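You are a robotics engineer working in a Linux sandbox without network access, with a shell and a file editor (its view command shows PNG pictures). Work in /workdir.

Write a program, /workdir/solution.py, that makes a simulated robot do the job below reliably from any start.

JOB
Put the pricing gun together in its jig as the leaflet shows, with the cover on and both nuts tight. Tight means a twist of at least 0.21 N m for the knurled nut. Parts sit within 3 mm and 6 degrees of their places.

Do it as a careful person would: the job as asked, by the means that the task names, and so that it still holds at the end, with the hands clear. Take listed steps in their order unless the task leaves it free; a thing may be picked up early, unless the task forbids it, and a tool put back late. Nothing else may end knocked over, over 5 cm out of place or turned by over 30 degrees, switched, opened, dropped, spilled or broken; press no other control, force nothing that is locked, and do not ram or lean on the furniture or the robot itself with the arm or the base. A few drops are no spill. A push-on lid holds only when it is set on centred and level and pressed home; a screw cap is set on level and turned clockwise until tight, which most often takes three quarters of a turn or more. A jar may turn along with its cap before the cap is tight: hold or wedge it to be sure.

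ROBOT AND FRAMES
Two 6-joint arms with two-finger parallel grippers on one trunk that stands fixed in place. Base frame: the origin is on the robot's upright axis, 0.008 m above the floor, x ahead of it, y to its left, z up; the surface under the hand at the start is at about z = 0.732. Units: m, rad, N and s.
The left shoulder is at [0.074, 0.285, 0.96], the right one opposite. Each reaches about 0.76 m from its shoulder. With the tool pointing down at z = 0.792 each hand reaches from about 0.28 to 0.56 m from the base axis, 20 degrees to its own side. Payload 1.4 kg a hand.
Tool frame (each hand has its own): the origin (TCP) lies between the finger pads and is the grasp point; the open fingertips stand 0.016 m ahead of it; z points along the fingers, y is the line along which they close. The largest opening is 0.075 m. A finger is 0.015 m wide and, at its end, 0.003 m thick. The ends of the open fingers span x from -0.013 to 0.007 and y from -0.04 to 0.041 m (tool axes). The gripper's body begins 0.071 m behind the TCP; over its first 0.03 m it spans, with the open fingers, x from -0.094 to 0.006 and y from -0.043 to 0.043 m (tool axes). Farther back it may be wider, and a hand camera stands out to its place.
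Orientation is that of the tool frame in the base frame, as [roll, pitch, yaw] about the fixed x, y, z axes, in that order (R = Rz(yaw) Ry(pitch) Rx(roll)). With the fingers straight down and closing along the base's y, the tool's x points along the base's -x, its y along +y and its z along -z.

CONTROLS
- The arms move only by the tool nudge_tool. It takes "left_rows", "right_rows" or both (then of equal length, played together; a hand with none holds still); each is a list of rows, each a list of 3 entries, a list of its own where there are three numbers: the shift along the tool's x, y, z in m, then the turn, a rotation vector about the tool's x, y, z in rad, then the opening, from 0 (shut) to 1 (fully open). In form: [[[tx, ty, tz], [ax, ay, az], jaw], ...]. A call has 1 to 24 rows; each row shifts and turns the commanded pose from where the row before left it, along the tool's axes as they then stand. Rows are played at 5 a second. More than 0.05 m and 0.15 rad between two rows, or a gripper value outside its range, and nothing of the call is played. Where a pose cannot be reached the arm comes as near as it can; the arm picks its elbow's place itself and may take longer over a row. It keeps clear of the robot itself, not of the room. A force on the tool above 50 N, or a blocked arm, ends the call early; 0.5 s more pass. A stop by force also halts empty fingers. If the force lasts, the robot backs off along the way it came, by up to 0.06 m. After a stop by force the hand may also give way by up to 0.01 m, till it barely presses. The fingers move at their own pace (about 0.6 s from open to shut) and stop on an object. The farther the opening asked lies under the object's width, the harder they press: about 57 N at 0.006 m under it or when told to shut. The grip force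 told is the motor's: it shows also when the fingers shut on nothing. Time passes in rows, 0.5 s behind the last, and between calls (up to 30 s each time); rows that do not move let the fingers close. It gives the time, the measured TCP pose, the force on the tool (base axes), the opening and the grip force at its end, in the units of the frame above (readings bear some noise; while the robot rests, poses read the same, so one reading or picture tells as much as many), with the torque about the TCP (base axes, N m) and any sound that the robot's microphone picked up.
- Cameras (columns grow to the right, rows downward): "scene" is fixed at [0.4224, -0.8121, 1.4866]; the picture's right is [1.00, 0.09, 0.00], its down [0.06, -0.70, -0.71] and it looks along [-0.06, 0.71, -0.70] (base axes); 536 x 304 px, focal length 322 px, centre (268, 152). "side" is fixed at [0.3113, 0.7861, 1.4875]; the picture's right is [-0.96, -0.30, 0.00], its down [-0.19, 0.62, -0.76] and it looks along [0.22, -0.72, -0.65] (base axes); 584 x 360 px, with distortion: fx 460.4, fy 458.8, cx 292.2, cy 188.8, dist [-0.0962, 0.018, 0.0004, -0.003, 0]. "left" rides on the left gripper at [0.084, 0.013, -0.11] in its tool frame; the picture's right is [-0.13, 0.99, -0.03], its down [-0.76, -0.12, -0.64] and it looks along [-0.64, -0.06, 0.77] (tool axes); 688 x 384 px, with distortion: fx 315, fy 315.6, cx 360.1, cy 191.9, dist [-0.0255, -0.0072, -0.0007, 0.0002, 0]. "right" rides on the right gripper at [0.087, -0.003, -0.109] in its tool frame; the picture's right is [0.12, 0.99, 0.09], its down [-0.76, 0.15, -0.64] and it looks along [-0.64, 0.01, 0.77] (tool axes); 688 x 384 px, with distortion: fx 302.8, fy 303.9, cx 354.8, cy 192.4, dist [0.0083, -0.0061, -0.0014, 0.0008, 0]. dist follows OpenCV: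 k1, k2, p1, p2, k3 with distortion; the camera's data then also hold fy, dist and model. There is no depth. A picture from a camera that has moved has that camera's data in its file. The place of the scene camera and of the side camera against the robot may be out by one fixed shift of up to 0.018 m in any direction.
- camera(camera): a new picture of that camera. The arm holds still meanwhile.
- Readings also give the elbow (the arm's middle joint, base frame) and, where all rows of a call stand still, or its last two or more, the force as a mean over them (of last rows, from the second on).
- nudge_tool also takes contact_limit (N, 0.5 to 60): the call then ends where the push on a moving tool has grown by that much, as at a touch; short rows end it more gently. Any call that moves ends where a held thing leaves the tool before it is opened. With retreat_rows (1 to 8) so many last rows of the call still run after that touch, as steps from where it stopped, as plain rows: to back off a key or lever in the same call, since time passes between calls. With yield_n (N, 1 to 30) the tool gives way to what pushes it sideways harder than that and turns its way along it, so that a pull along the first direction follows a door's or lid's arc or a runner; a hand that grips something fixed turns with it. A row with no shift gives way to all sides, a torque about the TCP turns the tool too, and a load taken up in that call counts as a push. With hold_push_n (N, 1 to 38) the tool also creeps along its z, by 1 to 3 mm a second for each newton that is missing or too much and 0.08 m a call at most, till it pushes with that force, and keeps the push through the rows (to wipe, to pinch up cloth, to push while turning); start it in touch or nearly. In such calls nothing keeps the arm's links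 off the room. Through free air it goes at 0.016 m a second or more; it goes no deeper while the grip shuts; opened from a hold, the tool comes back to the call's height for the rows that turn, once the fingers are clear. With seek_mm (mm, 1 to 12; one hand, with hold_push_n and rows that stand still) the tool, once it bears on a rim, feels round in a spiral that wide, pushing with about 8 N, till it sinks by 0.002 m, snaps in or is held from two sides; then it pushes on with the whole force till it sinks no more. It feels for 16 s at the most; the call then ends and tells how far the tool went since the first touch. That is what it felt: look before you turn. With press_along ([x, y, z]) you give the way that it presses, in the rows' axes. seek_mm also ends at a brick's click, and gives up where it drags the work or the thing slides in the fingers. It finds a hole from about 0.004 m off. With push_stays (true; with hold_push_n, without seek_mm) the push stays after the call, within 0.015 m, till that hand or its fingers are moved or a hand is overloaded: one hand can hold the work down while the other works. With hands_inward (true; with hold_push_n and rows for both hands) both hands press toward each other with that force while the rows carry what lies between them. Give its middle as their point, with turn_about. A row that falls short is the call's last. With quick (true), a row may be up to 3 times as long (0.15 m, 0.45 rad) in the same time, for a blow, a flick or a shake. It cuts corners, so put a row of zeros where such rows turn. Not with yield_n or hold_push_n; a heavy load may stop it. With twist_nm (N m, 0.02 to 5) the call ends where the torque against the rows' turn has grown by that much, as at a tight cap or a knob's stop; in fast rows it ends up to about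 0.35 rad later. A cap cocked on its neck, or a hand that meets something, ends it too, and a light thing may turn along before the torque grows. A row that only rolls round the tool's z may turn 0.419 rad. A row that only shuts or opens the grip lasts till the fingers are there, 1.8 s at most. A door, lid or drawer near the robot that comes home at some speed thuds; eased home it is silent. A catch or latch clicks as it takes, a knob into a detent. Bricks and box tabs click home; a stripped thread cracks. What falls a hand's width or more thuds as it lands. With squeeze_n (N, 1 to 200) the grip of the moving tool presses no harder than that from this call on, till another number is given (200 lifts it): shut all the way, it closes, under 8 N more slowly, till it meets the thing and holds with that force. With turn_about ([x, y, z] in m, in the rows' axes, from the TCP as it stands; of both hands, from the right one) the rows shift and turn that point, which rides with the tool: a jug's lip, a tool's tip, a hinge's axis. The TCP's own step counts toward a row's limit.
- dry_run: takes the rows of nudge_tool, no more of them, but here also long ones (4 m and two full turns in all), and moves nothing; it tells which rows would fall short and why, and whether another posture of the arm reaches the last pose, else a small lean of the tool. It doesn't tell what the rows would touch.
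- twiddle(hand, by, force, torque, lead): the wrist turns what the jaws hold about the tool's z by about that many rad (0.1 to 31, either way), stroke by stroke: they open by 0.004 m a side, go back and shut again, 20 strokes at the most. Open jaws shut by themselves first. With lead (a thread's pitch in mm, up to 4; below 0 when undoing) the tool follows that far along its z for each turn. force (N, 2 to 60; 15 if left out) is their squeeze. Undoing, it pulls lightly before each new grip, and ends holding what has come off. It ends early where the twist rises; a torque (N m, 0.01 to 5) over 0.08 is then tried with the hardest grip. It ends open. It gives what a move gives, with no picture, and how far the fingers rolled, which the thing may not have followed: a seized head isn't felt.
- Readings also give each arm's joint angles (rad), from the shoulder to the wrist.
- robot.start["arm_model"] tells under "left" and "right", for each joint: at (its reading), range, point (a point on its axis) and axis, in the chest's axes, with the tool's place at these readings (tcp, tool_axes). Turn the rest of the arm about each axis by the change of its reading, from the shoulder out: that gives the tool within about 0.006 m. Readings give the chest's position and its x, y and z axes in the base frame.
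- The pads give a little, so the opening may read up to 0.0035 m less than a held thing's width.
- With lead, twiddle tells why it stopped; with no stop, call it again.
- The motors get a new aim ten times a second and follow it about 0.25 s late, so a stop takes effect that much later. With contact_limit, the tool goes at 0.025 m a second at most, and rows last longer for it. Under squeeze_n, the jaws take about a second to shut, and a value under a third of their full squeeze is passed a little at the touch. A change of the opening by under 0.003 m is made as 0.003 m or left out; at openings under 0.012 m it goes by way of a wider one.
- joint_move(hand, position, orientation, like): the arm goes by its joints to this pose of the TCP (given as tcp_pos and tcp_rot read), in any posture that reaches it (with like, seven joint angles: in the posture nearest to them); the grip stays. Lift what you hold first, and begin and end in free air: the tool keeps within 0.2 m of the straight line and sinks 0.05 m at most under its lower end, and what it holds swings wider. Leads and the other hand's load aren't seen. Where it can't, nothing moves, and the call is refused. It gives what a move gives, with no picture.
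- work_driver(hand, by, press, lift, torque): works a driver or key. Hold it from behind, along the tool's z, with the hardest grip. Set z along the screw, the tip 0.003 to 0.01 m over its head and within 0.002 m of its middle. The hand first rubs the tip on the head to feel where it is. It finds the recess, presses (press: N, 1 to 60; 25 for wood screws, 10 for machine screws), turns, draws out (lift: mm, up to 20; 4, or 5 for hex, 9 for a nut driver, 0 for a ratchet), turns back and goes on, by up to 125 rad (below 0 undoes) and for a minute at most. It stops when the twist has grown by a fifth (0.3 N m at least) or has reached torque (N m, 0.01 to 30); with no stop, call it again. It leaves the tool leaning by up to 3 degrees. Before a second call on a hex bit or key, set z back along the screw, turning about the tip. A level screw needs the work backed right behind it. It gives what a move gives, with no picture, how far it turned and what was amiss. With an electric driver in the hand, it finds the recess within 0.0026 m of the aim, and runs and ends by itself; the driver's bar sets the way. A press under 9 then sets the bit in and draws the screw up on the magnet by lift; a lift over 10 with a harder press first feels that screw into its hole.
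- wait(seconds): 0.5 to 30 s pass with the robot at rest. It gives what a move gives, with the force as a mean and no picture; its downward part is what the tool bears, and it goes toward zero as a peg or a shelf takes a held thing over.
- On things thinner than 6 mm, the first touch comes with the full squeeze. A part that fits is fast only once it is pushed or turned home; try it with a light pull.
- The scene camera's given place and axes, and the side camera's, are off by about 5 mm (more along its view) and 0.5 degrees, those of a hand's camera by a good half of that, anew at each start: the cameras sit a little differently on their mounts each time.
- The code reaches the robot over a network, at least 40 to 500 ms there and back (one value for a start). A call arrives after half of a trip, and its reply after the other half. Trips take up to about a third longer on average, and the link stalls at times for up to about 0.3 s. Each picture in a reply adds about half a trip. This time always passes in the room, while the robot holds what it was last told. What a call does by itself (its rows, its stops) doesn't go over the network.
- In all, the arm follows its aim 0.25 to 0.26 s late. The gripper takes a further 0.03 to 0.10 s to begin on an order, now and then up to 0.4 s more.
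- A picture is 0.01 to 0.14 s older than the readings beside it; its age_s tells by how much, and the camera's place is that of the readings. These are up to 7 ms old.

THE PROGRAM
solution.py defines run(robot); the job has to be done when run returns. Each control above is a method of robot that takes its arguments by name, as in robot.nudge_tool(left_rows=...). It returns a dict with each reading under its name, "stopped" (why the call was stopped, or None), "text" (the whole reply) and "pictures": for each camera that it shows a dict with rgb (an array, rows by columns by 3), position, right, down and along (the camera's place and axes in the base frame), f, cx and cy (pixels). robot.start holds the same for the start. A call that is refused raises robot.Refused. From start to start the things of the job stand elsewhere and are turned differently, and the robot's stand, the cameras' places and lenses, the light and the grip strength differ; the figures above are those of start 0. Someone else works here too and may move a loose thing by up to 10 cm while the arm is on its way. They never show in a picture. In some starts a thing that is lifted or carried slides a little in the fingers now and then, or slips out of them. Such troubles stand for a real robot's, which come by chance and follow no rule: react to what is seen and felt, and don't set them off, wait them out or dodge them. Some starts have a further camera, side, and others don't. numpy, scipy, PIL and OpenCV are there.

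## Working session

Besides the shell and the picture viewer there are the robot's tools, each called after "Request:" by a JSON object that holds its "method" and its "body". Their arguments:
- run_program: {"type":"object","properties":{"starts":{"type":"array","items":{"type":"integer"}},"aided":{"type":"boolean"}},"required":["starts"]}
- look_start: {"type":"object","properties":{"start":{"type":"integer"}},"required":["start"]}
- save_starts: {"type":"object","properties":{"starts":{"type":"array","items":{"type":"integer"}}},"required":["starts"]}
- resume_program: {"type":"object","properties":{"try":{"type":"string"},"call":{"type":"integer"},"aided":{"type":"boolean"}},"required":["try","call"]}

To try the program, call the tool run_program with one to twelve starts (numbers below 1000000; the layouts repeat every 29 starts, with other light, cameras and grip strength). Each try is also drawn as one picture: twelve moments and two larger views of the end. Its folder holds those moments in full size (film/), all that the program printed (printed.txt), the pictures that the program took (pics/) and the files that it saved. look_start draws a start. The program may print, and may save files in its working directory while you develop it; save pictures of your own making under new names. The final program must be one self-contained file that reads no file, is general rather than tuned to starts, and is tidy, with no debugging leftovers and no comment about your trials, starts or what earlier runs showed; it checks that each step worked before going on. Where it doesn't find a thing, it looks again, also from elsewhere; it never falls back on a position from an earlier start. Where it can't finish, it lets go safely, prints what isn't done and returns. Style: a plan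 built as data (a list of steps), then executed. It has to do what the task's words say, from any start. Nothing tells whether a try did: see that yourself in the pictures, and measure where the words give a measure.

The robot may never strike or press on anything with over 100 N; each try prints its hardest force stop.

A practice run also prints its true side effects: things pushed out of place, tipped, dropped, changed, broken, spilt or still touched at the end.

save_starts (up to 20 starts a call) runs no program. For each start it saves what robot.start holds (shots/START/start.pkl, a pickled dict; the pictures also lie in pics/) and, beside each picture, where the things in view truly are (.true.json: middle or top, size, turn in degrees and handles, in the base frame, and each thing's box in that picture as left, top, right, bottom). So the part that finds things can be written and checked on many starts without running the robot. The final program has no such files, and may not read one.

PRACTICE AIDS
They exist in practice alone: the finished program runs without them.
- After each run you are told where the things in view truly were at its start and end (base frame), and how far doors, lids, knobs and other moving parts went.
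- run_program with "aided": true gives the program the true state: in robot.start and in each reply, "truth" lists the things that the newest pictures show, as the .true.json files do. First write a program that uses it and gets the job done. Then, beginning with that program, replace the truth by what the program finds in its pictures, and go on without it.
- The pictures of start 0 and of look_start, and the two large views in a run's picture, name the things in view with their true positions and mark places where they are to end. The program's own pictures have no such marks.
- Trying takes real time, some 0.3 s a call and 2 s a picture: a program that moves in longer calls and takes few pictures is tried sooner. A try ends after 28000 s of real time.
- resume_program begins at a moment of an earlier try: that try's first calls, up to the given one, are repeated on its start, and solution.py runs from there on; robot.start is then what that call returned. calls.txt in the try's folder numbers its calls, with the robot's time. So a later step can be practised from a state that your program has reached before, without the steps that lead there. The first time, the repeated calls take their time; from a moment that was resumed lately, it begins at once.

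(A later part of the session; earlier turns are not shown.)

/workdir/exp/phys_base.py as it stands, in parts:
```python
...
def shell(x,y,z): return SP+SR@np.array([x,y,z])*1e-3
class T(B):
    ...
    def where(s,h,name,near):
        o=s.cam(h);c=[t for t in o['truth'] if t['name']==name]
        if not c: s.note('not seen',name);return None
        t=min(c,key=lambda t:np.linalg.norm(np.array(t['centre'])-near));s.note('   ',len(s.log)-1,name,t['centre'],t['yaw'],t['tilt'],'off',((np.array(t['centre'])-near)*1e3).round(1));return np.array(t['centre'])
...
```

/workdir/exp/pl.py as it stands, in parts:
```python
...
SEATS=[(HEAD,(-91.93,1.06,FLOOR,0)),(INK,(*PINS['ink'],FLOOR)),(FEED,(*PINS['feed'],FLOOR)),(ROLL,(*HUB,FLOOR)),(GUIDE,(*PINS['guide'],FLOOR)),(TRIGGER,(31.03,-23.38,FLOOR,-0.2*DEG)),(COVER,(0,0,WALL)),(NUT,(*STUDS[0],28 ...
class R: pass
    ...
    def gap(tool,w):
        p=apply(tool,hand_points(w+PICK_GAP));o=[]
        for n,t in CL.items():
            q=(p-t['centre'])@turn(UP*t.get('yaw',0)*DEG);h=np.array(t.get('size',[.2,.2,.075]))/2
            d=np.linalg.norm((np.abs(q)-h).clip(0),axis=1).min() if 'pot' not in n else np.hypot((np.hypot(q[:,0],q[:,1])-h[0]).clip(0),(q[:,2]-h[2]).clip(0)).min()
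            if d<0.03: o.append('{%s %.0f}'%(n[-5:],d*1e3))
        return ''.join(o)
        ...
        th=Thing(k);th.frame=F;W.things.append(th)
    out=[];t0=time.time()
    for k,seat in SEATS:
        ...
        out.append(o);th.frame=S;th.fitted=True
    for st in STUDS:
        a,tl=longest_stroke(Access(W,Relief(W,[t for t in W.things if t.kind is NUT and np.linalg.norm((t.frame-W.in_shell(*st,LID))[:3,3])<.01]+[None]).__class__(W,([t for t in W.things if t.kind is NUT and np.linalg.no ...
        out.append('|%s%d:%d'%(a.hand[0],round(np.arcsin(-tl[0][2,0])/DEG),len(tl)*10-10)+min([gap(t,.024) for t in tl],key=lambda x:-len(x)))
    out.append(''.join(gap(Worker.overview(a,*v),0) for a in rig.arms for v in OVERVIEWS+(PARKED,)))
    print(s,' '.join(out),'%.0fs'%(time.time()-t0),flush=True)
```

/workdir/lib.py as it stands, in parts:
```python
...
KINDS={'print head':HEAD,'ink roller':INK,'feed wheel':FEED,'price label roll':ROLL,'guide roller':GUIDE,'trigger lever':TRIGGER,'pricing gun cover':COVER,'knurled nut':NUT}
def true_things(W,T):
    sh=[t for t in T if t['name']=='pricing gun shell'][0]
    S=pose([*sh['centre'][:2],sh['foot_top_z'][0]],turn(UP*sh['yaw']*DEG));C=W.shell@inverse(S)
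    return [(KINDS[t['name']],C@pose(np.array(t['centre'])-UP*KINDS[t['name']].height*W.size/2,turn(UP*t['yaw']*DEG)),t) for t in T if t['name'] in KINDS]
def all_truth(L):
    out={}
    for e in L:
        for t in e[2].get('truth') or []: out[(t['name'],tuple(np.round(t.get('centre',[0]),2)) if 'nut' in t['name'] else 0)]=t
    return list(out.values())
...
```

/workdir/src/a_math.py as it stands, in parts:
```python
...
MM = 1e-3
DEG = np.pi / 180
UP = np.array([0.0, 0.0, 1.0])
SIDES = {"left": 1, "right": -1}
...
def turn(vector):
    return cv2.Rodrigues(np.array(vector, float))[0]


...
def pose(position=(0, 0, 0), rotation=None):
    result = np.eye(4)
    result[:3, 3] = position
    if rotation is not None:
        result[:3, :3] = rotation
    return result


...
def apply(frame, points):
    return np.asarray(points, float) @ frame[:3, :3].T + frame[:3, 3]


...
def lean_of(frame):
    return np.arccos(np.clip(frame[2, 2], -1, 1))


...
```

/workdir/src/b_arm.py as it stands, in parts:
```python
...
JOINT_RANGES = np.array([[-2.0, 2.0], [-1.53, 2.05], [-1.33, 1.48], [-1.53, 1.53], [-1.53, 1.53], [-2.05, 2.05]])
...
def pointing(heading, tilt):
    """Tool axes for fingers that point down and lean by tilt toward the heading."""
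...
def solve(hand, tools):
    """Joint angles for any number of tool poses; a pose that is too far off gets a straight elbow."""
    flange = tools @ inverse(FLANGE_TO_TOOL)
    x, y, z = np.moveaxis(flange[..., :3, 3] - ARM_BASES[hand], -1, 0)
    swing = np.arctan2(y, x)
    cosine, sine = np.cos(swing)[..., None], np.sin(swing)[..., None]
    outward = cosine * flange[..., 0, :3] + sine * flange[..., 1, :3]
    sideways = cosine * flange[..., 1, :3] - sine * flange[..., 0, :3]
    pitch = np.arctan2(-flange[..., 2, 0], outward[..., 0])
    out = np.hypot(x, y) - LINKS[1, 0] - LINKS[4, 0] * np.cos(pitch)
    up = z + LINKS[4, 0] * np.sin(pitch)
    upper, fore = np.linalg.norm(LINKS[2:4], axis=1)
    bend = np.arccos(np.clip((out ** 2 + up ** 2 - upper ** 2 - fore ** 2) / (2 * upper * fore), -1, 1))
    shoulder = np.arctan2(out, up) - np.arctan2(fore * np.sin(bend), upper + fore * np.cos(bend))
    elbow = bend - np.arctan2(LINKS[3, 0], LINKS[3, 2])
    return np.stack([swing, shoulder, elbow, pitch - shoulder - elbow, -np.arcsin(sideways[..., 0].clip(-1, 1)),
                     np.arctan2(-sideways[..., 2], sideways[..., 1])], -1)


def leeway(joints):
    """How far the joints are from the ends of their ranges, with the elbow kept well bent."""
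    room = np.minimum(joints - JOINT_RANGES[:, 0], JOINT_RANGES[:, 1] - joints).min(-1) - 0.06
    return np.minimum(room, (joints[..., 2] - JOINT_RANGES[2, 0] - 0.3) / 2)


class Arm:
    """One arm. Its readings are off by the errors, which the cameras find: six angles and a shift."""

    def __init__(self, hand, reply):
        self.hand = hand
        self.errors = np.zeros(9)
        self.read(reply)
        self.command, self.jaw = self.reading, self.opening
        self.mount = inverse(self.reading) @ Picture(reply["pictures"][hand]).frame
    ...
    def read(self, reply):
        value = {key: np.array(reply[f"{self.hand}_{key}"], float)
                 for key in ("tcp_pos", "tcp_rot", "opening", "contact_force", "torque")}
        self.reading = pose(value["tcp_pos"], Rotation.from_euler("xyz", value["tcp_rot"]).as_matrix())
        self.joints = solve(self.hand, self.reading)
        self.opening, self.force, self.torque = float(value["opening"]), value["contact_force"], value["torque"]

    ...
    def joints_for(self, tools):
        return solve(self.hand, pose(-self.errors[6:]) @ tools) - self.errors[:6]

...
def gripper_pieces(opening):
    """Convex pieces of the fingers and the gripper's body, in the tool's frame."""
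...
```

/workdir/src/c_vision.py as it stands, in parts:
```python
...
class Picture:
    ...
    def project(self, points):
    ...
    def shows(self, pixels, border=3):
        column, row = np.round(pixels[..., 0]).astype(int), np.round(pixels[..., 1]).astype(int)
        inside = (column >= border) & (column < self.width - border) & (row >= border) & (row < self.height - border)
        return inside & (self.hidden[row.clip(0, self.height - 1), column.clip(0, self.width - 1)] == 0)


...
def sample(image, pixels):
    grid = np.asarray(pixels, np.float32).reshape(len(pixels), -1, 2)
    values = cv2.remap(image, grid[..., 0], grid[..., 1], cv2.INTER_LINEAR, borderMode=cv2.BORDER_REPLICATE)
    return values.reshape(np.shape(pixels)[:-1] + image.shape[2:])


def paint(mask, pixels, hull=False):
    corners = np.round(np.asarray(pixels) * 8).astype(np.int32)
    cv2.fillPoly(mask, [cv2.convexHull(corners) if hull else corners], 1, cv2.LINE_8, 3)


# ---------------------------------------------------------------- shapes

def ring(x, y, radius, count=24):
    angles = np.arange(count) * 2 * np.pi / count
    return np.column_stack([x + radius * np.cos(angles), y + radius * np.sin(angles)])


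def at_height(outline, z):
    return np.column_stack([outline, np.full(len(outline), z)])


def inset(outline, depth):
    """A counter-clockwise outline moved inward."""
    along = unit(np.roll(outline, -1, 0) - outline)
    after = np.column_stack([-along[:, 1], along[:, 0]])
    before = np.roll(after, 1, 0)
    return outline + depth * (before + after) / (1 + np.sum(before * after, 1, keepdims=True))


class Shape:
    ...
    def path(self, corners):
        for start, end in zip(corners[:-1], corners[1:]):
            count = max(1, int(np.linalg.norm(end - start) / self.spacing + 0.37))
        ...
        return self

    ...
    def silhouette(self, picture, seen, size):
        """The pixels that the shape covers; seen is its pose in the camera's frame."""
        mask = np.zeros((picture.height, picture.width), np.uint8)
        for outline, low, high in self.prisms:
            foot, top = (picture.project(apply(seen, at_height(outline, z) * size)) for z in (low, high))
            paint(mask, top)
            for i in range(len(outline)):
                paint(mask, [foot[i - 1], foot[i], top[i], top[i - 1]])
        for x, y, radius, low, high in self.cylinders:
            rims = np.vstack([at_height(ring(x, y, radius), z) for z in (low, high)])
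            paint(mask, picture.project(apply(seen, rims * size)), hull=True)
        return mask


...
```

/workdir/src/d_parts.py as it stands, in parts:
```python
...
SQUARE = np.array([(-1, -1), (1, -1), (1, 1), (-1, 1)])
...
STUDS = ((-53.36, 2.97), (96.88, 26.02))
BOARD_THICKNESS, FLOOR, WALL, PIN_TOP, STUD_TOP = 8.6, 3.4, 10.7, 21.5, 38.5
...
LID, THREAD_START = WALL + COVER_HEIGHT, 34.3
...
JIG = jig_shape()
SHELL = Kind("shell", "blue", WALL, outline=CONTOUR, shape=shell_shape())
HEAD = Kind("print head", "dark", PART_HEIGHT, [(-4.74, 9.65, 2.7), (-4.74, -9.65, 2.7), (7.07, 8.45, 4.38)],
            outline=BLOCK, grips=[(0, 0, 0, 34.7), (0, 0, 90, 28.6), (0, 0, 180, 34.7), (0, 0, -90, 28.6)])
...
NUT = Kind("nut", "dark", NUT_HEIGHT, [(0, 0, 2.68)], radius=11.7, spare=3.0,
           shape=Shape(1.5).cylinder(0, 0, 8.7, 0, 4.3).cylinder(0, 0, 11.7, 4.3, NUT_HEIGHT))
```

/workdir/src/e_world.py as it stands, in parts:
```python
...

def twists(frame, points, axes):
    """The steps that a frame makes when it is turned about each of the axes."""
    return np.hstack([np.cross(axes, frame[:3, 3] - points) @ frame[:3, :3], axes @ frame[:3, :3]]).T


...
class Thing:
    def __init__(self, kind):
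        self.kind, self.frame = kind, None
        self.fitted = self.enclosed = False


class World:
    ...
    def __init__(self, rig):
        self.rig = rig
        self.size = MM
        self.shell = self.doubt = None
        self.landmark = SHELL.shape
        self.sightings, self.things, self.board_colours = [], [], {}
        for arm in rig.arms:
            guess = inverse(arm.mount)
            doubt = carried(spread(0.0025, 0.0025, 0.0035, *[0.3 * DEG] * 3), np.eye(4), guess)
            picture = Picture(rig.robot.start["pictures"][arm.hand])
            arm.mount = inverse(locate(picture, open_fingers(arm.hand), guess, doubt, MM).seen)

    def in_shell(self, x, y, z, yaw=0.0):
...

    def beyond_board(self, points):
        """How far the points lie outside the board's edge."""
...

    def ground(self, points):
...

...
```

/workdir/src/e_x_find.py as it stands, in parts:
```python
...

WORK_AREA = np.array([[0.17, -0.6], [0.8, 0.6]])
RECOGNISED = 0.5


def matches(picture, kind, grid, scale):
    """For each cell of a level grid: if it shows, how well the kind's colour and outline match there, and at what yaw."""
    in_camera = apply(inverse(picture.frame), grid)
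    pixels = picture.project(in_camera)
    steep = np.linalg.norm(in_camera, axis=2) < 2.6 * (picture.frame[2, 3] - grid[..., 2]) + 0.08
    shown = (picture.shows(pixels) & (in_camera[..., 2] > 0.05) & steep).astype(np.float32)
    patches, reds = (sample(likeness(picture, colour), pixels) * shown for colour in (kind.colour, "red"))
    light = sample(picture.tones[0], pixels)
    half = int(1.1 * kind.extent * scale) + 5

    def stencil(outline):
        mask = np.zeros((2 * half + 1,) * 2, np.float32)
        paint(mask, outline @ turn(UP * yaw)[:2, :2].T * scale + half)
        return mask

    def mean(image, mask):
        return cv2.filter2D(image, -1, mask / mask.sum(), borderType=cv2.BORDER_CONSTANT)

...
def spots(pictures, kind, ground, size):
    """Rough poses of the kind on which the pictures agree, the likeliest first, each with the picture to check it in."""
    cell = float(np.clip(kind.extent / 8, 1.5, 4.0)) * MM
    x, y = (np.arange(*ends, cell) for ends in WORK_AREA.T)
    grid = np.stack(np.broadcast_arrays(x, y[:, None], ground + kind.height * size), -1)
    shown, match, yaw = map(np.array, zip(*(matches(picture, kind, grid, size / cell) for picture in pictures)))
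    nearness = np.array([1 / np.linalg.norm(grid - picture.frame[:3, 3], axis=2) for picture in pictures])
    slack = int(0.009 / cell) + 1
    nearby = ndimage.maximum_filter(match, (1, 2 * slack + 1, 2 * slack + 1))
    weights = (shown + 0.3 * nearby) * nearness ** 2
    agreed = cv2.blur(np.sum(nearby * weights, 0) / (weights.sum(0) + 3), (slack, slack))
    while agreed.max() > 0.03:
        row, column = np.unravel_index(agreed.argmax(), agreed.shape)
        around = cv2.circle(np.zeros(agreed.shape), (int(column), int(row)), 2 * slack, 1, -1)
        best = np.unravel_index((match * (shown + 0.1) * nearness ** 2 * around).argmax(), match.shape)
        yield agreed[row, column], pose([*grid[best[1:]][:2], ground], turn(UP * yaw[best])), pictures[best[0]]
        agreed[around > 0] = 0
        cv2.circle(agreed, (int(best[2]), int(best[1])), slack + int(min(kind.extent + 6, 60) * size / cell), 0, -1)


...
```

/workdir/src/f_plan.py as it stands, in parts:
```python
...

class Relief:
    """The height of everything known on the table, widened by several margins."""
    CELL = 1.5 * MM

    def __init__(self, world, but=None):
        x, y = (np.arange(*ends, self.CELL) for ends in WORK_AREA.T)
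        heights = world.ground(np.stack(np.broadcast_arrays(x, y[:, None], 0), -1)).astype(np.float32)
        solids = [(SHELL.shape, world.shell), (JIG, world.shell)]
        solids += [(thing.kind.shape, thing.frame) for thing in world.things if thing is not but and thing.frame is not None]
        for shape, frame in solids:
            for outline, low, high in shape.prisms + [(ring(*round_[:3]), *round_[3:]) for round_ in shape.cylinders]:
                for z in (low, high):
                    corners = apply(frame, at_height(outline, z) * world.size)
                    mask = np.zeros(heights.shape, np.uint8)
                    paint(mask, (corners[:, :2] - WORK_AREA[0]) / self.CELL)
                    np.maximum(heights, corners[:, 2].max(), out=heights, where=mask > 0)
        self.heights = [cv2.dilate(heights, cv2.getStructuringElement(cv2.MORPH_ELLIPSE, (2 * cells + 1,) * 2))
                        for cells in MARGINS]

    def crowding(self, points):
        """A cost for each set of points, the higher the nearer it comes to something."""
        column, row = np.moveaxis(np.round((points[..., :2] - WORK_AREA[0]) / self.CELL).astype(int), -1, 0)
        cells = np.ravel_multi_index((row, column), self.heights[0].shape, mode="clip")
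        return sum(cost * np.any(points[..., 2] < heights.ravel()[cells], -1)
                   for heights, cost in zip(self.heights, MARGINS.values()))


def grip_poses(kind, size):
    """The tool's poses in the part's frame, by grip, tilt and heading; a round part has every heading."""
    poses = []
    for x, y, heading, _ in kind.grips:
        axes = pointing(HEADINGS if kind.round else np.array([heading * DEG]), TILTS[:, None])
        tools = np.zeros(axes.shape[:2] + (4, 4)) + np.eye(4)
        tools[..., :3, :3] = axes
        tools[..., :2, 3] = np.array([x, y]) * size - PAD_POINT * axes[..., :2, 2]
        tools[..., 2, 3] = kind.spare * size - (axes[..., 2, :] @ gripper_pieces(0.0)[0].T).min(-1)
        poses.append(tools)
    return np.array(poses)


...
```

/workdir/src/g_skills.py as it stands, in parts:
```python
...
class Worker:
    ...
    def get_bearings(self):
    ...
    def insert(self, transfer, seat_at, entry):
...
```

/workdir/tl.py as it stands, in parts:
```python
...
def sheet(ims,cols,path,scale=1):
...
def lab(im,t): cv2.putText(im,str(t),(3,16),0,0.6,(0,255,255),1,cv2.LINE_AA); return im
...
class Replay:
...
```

```bash
cd /workdir && export OMP_NUM_THREADS=1 OPENBLAS_NUM_THREADS=1 && python3 - <<'E'
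s=open('src/f_plan.py').read()
a=s.index("class Relief:");b=s.index("def grip_poses")
s=s[:a]+s[b:]
open('src/f_plan.py','w').write(s)
s=open('src/e_x_find.py').read()
s=s.replace("WORK_AREA = np.array([[0.17, -0.6], [0.8, 0.6]])\n","")
s=s.replace('''    x, y = (np.arange(*ends, cell) for ends in WORK_AREA.T)
    grid = np.stack(np.broadcast_arrays(x, y[:, None], ground + kind.height * size), -1)
''','''    grid = level_grid(cell, ground + kind.height * size)
''')
open('src/e_x_find.py','w').write(s)
s=open('src/e_world.py').read()
s=s.replace('''def twists(frame''','''WORK_AREA = np.array([[0.17, -0.6], [0.8, 0.6]])
CELL = 1.5 * MM
MARGINS = {0: 30.0, 1: 10.0, 2: 4.0, 4: 1.2, 7: 0.4}


def level_grid(cell, height):
    x, y = (np.arange(*ends, cell) for ends in WORK_AREA.T)
    return np.stack(np.broadcast_arrays(x, y[:, None], height), -1)


def cells_of(points, image):
    """Flat indices of the points in a map of the work area."""
    column, row = np.moveaxis(np.round((points[..., :2] - WORK_AREA[0]) / CELL).astype(int), -1, 0)
    return np.ravel_multi_index((row, column), image.shape, mode="clip")


def disc(radius):
    return cv2.getStructuringElement(cv2.MORPH_ELLIPSE, (2 * radius + 1,) * 2)


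def twists(frame''')
s=s.replace("self.shell = self.doubt = None","self.shell = self.doubt = self.clutter = None")
s+='''
    def map_clutter(self, pictures):
        """Notes how deep each cell lies within the places where no picture shows the bare table."""
        grid = level_grid(CELL, self.shell[2, 3] - BOARD_THICKNESS * self.size)
        beyond = self.beyond_board(grid)
        bare = beyond < 0.005
        for picture in pictures:
            pixels = picture.pixels(grid)
            shown = picture.shows(pixels) & (np.linalg.norm(grid - picture.frame[:3, 3], axis=2) < 0.65)
            tones = np.stack([sample(tone, pixels) for tone in picture.tones], -1)
            rim = shown & (np.abs(beyond - 0.03) < 0.02)
            if rim.sum() > 3000:
                light, red, blue = np.moveaxis(tones - np.median(tones[rim], 0), 2, 0)
                plain = shown & (np.hypot(1.5 * red, blue) < 0.11) & (np.abs(light + 0.2) < 0.5)
                bare |= cv2.blur(plain.astype(np.float32), (11, 11)) > 0.75
        taken = cv2.dilate(cv2.erode((~bare).astype(np.uint8), disc(11)), disc(20))
        self.clutter = cv2.distanceTransform(taken, cv2.DIST_L2, 3) * CELL


class Relief:
    """The height of everything known on the table, widened by several margins."""

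    def __init__(self, world, but=None):
        heights = world.ground(level_grid(CELL, 0)).astype(np.float32)
        solids = [(SHELL.shape, world.shell), (JIG, world.shell)]
        solids += [(thing.kind.shape, thing.frame) for thing in world.things
                   if thing is not but and thing.frame is not None]
        for shape, frame in solids:
            for outline, low, high in shape.prisms + [(ring(*each[:3]), *each[3:]) for each in shape.cylinders]:
                ends = [apply(frame, at_height(outline, z) * world.size) for z in (low, high)]
                mask = np.zeros(heights.shape, np.uint8)
                paint_prism(mask, *((end[:, :2] - WORK_AREA[0]) / CELL for end in ends))
                np.maximum(heights, np.max(ends, (0, 1))[2], out=heights, where=mask > 0)
        self.heights = {margin: cv2.dilate(heights, disc(margin)) for margin in MARGINS}
        self.clutter = world.clutter

    def under(self, points, margin=0):
        return self.heights[margin].ravel()[cells_of(points, self.clutter)]

    def crowding(self, points):
        """A cost for each set of points, the higher the nearer it comes to something."""
        cells = cells_of(points, self.clutter)
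        return 150 * self.clutter.ravel()[cells].max(-1) + sum(
            cost * np.any(points[..., 2] < self.heights[margin].ravel()[cells], -1) for margin, cost in MARGINS.items())
'''
open('src/e_world.py','w').write(s)
s=open('src/c_vision.py').read()
s=s.replace('''

# ---------------------------------------------------------------- shapes''','''

def paint_prism(mask, foot, top):
    paint(mask, top)
    for i in range(len(top)):
        paint(mask, [foot[i - 1], foot[i], top[i], top[i - 1]])


# ---------------------------------------------------------------- shapes''')
s=s.replace('''            foot, top = (picture.project(apply(seen, at_height(outline, z) * size)) for z in (low, high))
            paint(mask, top)
            for i in range(len(outline)):
                paint(mask, [foot[i - 1], foot[i], top[i], top[i - 1]])
''','''            paint_prism(mask, *(picture.project(apply(seen, at_height(outline, z) * size)) for z in (low, high)))
''')
open('src/c_vision.py','w').write(s)
E
cat > exp/clut.py <<'E'
import sys; sys.path.insert(0,'.')
from lib import *
ims=[]
for d in sys.argv[1:]:
    r=Replay(d);w=Worker(r);P=w.get_bearings();W=w.world;W.map_clutter(P)
    g=level_grid(CELL,W.shell[2,3]-.0086)[::2,::2];acc=[]
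    for p in P[:8]:
        px=p.pixels(g);v=sample(p.rgb.astype(np.float32),px);v[~p.shows(px)]=np.nan;acc.append(v)
    im=np.nan_to_num(np.nanmedian(acc,0)).astype(np.uint8)[...,::-1].copy()
    cv2.drawContours(im,cv2.findContours((W.clutter[::2,::2]>0).astype(np.uint8),cv2.RETR_LIST,1)[0],-1,(0,0,255),1)
    for t in all_truth(r.L[:r.k]):
        if t['name'] not in KINDS and 'gun shell' not in t['name'] and 'board' not in t['name']:
            h=np.array(t.get('size',[.01,.01,0])[:2])/2;c=(SQUARE*h@turn(UP*t.get('yaw',0)*DEG)[:2,:2].T+t['centre'][:2]-WORK_AREA[0])/CELL/2
            cv2.polylines(im,[c.astype(np.int32)],True,(0,255,0))
    ims.append(lab(im[::-1].copy(),d.split('start')[1]))
sheet(ims,7,'v/a.png')
E
python3 exp/clut.py runs/011_start* runs/013_start{1,5,9,10} 2>&1 | grep -v Warn | tail -5
```

```text
  im=np.nan_to_num(np.nanmedian(acc,0)).astype(np.uint8)[...,::-1].copy()
```

View /workdir/v/a.png

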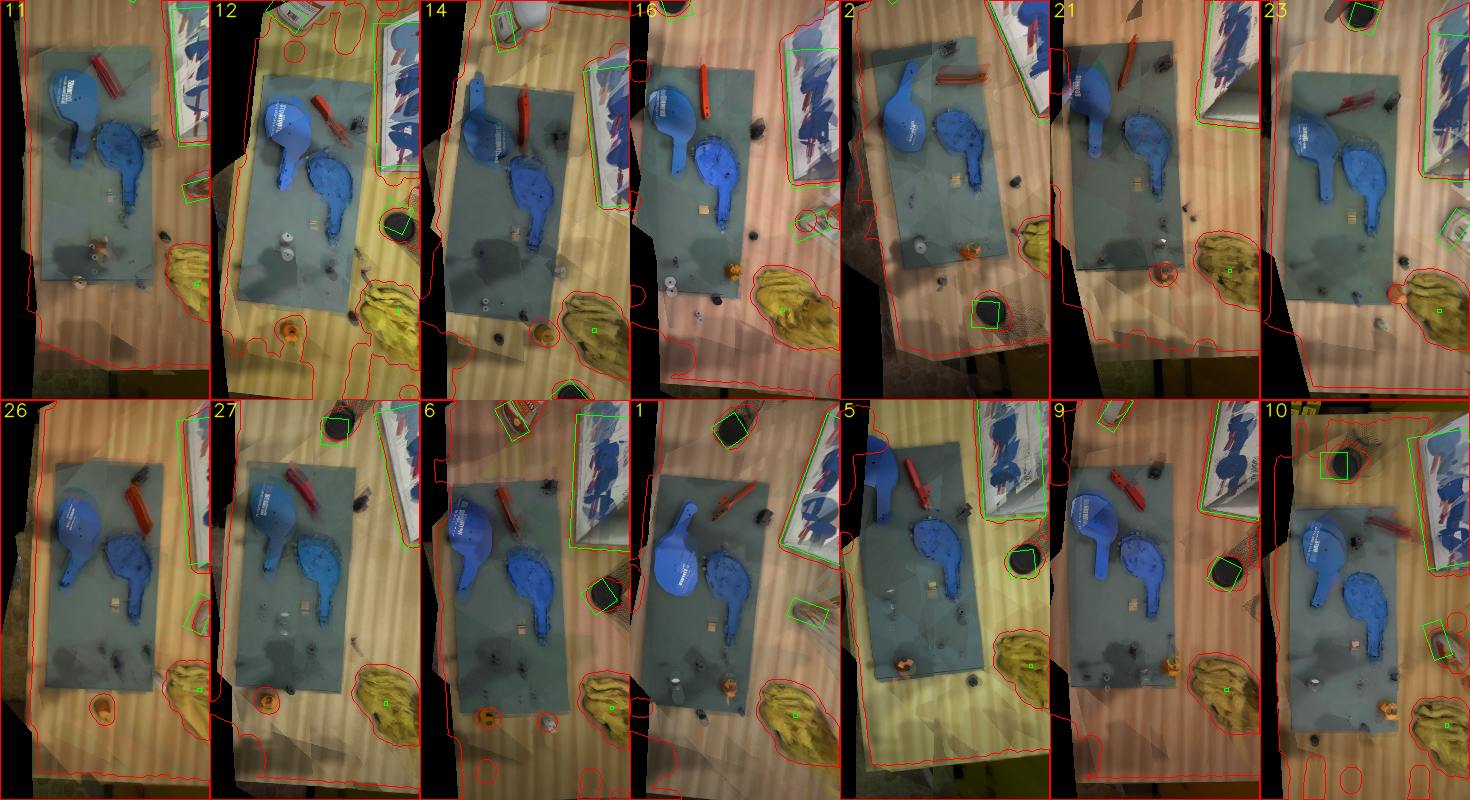

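```bash
cd /workdir && export OMP_NUM_THREADS=1 OPENBLAS_NUM_THREADS=1 && python3 - <<'E'
s=open('src/e_world.py').read()
s=s.replace('''        bare = beyond < 0.005
''','''        bare = (beyond < 0.005) | (Relief(self).heights[7] > self.shell[2, 3] + 0.002)
''').replace("disc(11)), disc(20))","disc(7)), disc(17))")
s=s.replace('''    def crowding(self, points):
        """A cost for each set of points, the higher the nearer it comes to something."""
        cells = cells_of(points, self.clutter)
        return 150 * self.clutter.ravel()[cells].max(-1) + sum(
            cost * np.any(points[..., 2] < self.heights[margin].ravel()[cells], -1) for margin, cost in MARGINS.items())
''','''    def crowding(self, points, aloof=0):
        """A cost for each set of points that comes near something; aloof points also want room beneath them."""
        cells = cells_of(points, self.clutter)
        total = 120 * self.clutter.ravel()[cells].max(-1)
        for margin, cost in MARGINS.items():
            total += cost * np.any(points[..., 2] - aloof * margin * CELL < self.heights[margin].ravel()[cells], -1)
        return total
''')
open('src/e_world.py','w').write(s)
s=open('src/b_arm.py').read()
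s=s.replace("a pose that is too far off gets a straight elbow","a pose that is too far off gets an almost straight elbow").replace("(2 * upper * fore), -1, 1))","(2 * upper * fore), -1, 0.99))")
a=s.index("def leeway");b=s.index("class Arm:")
s=s[:a]+'''def leeway(joints, stretched=0.15):
    """How far the joints are from the ends of their ranges, and the elbow from being stretched."""
    room = np.minimum(joints - JOINT_RANGES[:, 0], JOINT_RANGES[:, 1] - joints) - 0.05
    room[..., 2] = np.minimum((joints[..., 2] - JOINT_RANGES[2, 0] - stretched) / 2, JOINT_RANGES[2, 1] - joints[..., 2] - 0.05)
    return room.min(-1)


'''+s[b:]
open('src/b_arm.py','w').write(s)
E
cat > src/f_plan.py <<'E'


# ---------------------------------------------------------------- choosing grasps

TILTS = np.arange(-10, 56, 5) * DEG
HEADINGS = np.arange(-180, 180, 10) * DEG
PAD = np.array([-0.002, 0, 0.012])
TRAVEL_HEIGHT = 0.085
PARKED = (0.27, 0.34, 0.1, 0.0)
PICK_GAP, RELEASE_GAP = 0.016, 0.008


def hand_points(width, gap):
    """Points all over the gripper and its camera, with the fingers on a part and opened by the gap."""
    cube = np.array([(x, y, z) for x in (-13, 13) for y in (-23, 23) for z in (-20, 5)]) * MM
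    camera = apply(pose([0.083, 0, -0.109], turn([0, -0.7, 0])), cube)
    shares = np.linspace(0, 1, 7)[:, None, None]
    points = gripper_pieces(width)[:4]
    for piece in gripper_pieces(width + gap) + [camera]:
        first, second = np.triu_indices(len(piece), 1)
        points.append((piece[first] + shares * (piece[second] - piece[first])).reshape(-1, 3))
    return np.unique(np.vstack(points).round(4), axis=0).astype(np.float32)


def grip_poses(kind, size):
    """The tool's poses in the part's frame, by grip, tilt and heading; a round part has every heading."""
    poses = []
    for x, y, heading, _ in kind.grips:
        axes = pointing(HEADINGS if kind.round else np.array([heading * DEG]), TILTS[:, None])
        tools = np.zeros(axes.shape[:2] + (4, 4)) + np.eye(4)
        tools[..., :3, :3] = axes
        tools[..., :2, 3] = np.array([x, y]) * size - (axes @ PAD)[..., :2]
        tools[..., 2, 3] = kind.spare * size - (axes[..., 2, :] @ gripper_pieces(0.0)[0].T).min(-1)
        poses.append(tools)
    return np.array(poses)


def strain(arm, tools, top):
    """A cost for each pose of the tool, the higher the nearer a joint comes to its end there or above it."""
    raised = tools.copy()
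    raised[..., 2, 3] = top
    joints = arm.joints_for(tools)
    room = np.minimum(leeway(joints), leeway(arm.joints_for(raised), stretched=-0.2))
    body = tools[..., :2, 3] - 0.04 * tools[..., :2, 0]
    apart = np.hypot((body[..., 0] - 0.35).clip(0), (body[..., 1] * SIDES[arm.hand] + PARKED[1]).clip(0))
    return np.where((room > 0) & (apart > 0.16), 8 * np.exp(-np.abs(room) / 0.07) + 0.3 * joints[..., 5] ** 2, np.inf)


class Access:
    """How well each arm can hold a part at one place, by grip and tilt, each at its best heading."""

    def __init__(self, world, relief, kind, frame, seating=False):
        self.tools = frame @ grip_poses(kind, world.size)
        costs = np.array([strain(arm, self.tools, world.shell[2, 3] + TRAVEL_HEIGHT) for arm in world.rig.arms])
        for index, (*_, width) in enumerate(kind.grips):
            reached = np.isfinite(costs[:, index]).any(0)
            tools = self.tools[index, reached].astype(np.float32)
            points = hand_points(width * world.size, RELEASE_GAP if seating else PICK_GAP)
            placed = points @ tools[:, :3, :3].transpose(0, 2, 1) + tools[:, None, :3, 3]
            costs[:, index, reached] += relief.crowding(placed, aloof=points[:, 2] < -0.005)
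        easy_tilt = 0.6 if not seating else 0.18 if kind is NUT else 0.24
        self.each = costs + ((TILTS[:, None] - 0.05) / easy_tilt) ** 2
        self.headings, self.costs = self.each.argmin(-1), self.each.min(-1)

    def tool(self, arm, grip, tilt):
        return self.tools[grip, tilt, self.headings[arm, grip, tilt]]


class Transfer:
    """The best way to take a part at one place and put it down at another; shunned adds to the costs."""

    def __init__(self, world, kind, source, target, shunned=()):
        costs = source.costs + target.costs
        for arm, grip, tilt in shunned:
            costs[arm, grip, max(tilt - 1, 0):tilt + 2] += 2.5
        self.choice = np.unravel_index(costs.argmin(), costs.shape)
        self.cost, self.arm = costs[self.choice], world.rig.arms[self.choice[0]]
        self.width = kind.grips[self.choice[1]][3] * world.size
        self.take, self.put = source.tool(*self.choice), target.tool(*self.choice)
        self.stopover = None


def free_places(world, relief, kind):
    """Poses on the board at which the part would lie clear of everything, the handiest first."""
    around = np.vstack([at_height(inset(kind.outline, -10), 1), kind.hull + UP, UP]) * world.size
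    yaws = np.arange(0, 360, 360 if kind.round else 45 if kind is HEAD else 30) * DEG
    frames = [world.in_shell(x, y, 0, yaw) for x in range(-225, 226, 25) for y in range(-195, -20, 25) for yaw in yaws]
    points = np.array([apply(frame, around) for frame in frames])
    clear = (relief.crowding(points) < 0.3) & (world.beyond_board(points).max(1) < 0.003)
    return sorted((frame for frame, ok in zip(frames, clear) if ok),
                  key=lambda frame: np.hypot(frame[0, 3] - 0.33, frame[1, 3]))[:16 if kind.round else 40]


def plan_transfer(world, thing, seat, detour=5.0):
    """Straight to the seat, or first to a free place if that is easier by more than the detour costs."""
    kind, relief = thing.kind, Relief(world, but=thing)
    source, target = Access(world, relief, kind, thing.frame), Access(world, relief, kind, seat, seating=True)
    best = Transfer(world, kind, source, target, thing.shunned)
    least = best.cost - detour + 30 * (lean_of(thing.frame) > 0.1)
    for frame in free_places(world, relief, kind) if least > source.costs.min() + target.costs.min() else ():
        between = Access(world, relief, kind, frame)
        first = Transfer(world, kind, source, between, thing.shunned)
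        total = first.cost + Transfer(world, kind, between, target).cost
        if total < least:
            best, least, first.stopover = first, total, frame
    return best


def longest_stroke(world, nut, seat):
    """The arm, its first tool pose and the angle of the widest clockwise turn that the nut can be given in one go."""
    access, strokes = Access(world, Relief(world, but=nut), NUT, seat), []
    for index, tilt in np.ndindex(2, len(TILTS)):
        costs = access.each[index, 0, tilt]
        labels, count = ndimage.label(costs < max(5, access.each.min() + 3))
        for label in range(1, count + 1):
            run = np.flatnonzero(labels == label)
            merit = min(len(run), 20) - 2 * costs[run].mean()
            strokes.append((merit, world.rig.arms[index], access.tools[0, tilt, run[-1]], np.ptp(HEADINGS[run])))
    return max(strokes, key=lambda stroke: stroke[0])[1:]
E
python3 - <<'E'
s=open('/workdir/src/e_world.py').read()
s=s.replace("        self.fitted = self.enclosed = False","        self.fitted = self.enclosed = False\n        self.mistakes, self.shunned = [], []")
open('/workdir/src/e_world.py','w').write(s)
s=open('/workdir/exp/pl.py').read()
a=s.index("    for st in STUDS:");b=s.index("    out.append(''.join(gap(Worker")
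s=s[:a]+"""    W.things=[t for t in W.things if t.kind is not NUT]
    for st in STUDS:
        a,tl,sp=longest_stroke(W,None,W.in_shell(*st,LID));out.append('|%s%d:%d'%(a.hand[0],round(np.arcsin(-tl[2,0])/DEG),round(sp/DEG)))
"""+s[b:]
s=s.replace("    out=[];t0","""    m=np.zeros(level_grid(CELL,0).shape[:2],np.uint8)
    for t in CL.values():
        h=np.array(t.get('size',[.2,.2,0])[:2])/2;paint(m,((SQUARE if 'leaf' in t['name'] else ring(0,0,1))*h@turn(UP*t.get('yaw',0)*DEG)[:2,:2].T+t['centre'][:2]-WORK_AREA[0])/CELL)
    W.clutter=cv2.distanceTransform(cv2.dilate(m,disc(10)),cv2.DIST_L2,3)*CELL
    out=[];t0""").replace("if d<0.03","if d<0.012")
open('/workdir/exp/pl.py','w').write(s)
E
python3 exp/pl.py 0 2 3 4 5 8 10 12 15 17 19 20 24 26; python3 - <<'E'
import sys;sys.argv=['x','8'];exec(open('exp/pl.py').read())
F=[F for k,F,t in true_things(W,T) if k is HEAD][0];W.things=[]
print(Access(W,Relief(W),HEAD,F).costs[0].round(0));print(Access(W,Relief(W),HEAD,W.in_shell(*SEATS[0][1])).costs.round(0))
E
```

```text
Traceback (most recent call last):
  File "/workdir/exp/pl.py", line 33, in <module>
    o+='%s%d/%.0f'%(tr.arm.hand[0],round(np.arcsin(-tr.take[2,0])/DEG),tr.cost)+gap(tr.take,tr.width)+gap(tr.put,tr.width).upper()
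                                                                                ~~~^^^^^^^^^^^^^^^^^^
  File "/workdir/exp/pl.py", line 12, in gap
    p=apply(tool,hand_points(w+PICK_GAP));o=[]
                 ~~~~~~~~~~~^^^^^^^^^^^^
TypeError: hand_points() missing 1 required positional argument: 'gap'
Traceback (most recent call last):
  File "<stdin>", line 1, in <module>
  File "<string>", line 33, in <module>
  File "<string>", line 12, in gap
TypeError: hand_points() missing 1 required positional argument: 'gap'
```

```bash
cd /workdir && ls -la . src exp && wc -l src/*.py
```

```text
.:
total 124
drwxr-xr-x  9 agent agent  4096 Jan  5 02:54 .
drwxr-xr-x 22 root  root   4096 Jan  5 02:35 ..
drwxr-xr-x  2 agent agent  4096 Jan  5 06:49 exp
-rw-r--r--  1 agent agent  1471 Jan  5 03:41 lib.py
drwxr-xr-x  2 agent agent  4096 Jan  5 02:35 pics
drwxr-xr-x 30 agent agent  4096 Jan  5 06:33 runs
drwxr-xr-x 34 agent agent  4096 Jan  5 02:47 shots
-rw-r--r--  1 agent agent 74001 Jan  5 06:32 solution.py
drwxr-xr-x  2 agent agent  4096 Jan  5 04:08 src
drwxr-xr-x  3 agent agent  4096 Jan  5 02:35 start0
-rw-r--r--  1 agent agent  2564 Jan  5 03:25 tl.py
drwxr-xr-x  2 agent agent  4096 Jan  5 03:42 v

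exp:
total 120
drwxr-xr-x 2 agent agent 4096 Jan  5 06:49 .
drwxr-xr-x 9 agent agent 4096 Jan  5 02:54 ..
-rw-r--r-- 1 agent agent 2334 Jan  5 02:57 ba.py
-rw-r--r-- 1 agent agent 3162 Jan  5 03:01 ba_fing.py
-rw-r--r-- 1 agent agent 1438 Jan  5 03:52 ba_nut.py
-rw-r--r-- 1 agent agent 4004 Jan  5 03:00 ba_parts.py
-rw-r--r-- 1 agent agent 2051 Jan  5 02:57 ba_shell.py
-rw-r--r-- 1 agent agent 1358 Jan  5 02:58 ba_shell2.py
-rw-r--r-- 1 agent agent 2414 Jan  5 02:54 base.py
-rw-r--r-- 1 agent agent  946 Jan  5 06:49 clut.py
-rw-r--r-- 1 agent agent 1796 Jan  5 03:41 col.py
-rw-r--r-- 1 agent agent 1082 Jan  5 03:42 det.py
-rw-r--r-- 1 agent agent 2317 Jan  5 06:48 dev.py
-rw-r--r-- 1 agent agent  487 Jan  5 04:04 fs.py
-rw-r--r-- 1 agent agent  452 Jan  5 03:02 jl.py
-rw-r--r-- 1 agent agent  677 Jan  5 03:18 jl2.py
-rw-r--r-- 1 agent agent  616 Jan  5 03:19 jl3.py
-rw-r--r-- 1 agent agent 1551 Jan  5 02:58 kfit.py
-rw-r--r-- 1 agent agent 1509 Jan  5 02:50 kin.py
-rw-r--r-- 1 agent agent 1178 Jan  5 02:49 kin0.py
-rw-r--r-- 1 agent agent  862 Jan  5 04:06 orth.py
-rw-r--r-- 1 agent agent  845 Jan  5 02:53 ortho.py
-rw-r--r-- 1 agent agent 1002 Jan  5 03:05 p1.py
-rw-r--r-- 1 agent agent 1362 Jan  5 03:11 p2.py
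-rw-r--r-- 1 agent agent 3070 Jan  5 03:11 phys_base.py
-rw-r--r-- 1 agent agent 2769 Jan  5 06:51 pl.py
-rw-r--r-- 1 agent agent  363 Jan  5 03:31 s1.py
-rw-r--r-- 1 agent agent  564 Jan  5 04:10 s2.py
-rw-r--r-- 1 agent agent 2623 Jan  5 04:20 s3.py
-rw-r--r-- 1 agent agent 2275 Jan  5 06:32 s4.py

src:
total 96
drwxr-xr-x 2 agent agent  4096 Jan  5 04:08 .
drwxr-xr-x 9 agent agent  4096 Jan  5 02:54 ..
-rw-r--r-- 1 agent agent  1898 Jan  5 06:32 a_math.py
-rw-r--r-- 1 agent agent  9506 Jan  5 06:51 b_arm.py
-rw-r--r-- 1 agent agent 18284 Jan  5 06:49 c_vision.py
-rw-r--r-- 1 agent agent  4584 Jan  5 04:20 d_parts.py
-rw-r--r-- 1 agent agent 10628 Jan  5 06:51 e_world.py
-rw-r--r-- 1 agent agent  7749 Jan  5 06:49 e_x_find.py
-rw-r--r-- 1 agent agent  6346 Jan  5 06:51 f_plan.py
-rw-r--r-- 1 agent agent 12695 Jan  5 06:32 g_skills.py
   80 src/a_math.py
  195 src/b_arm.py
  356 src/c_vision.py
   84 src/d_parts.py
  205 src/e_world.py
  144 src/e_x_find.py
  119 src/f_plan.py
  238 src/g_skills.py
 1421 total
```

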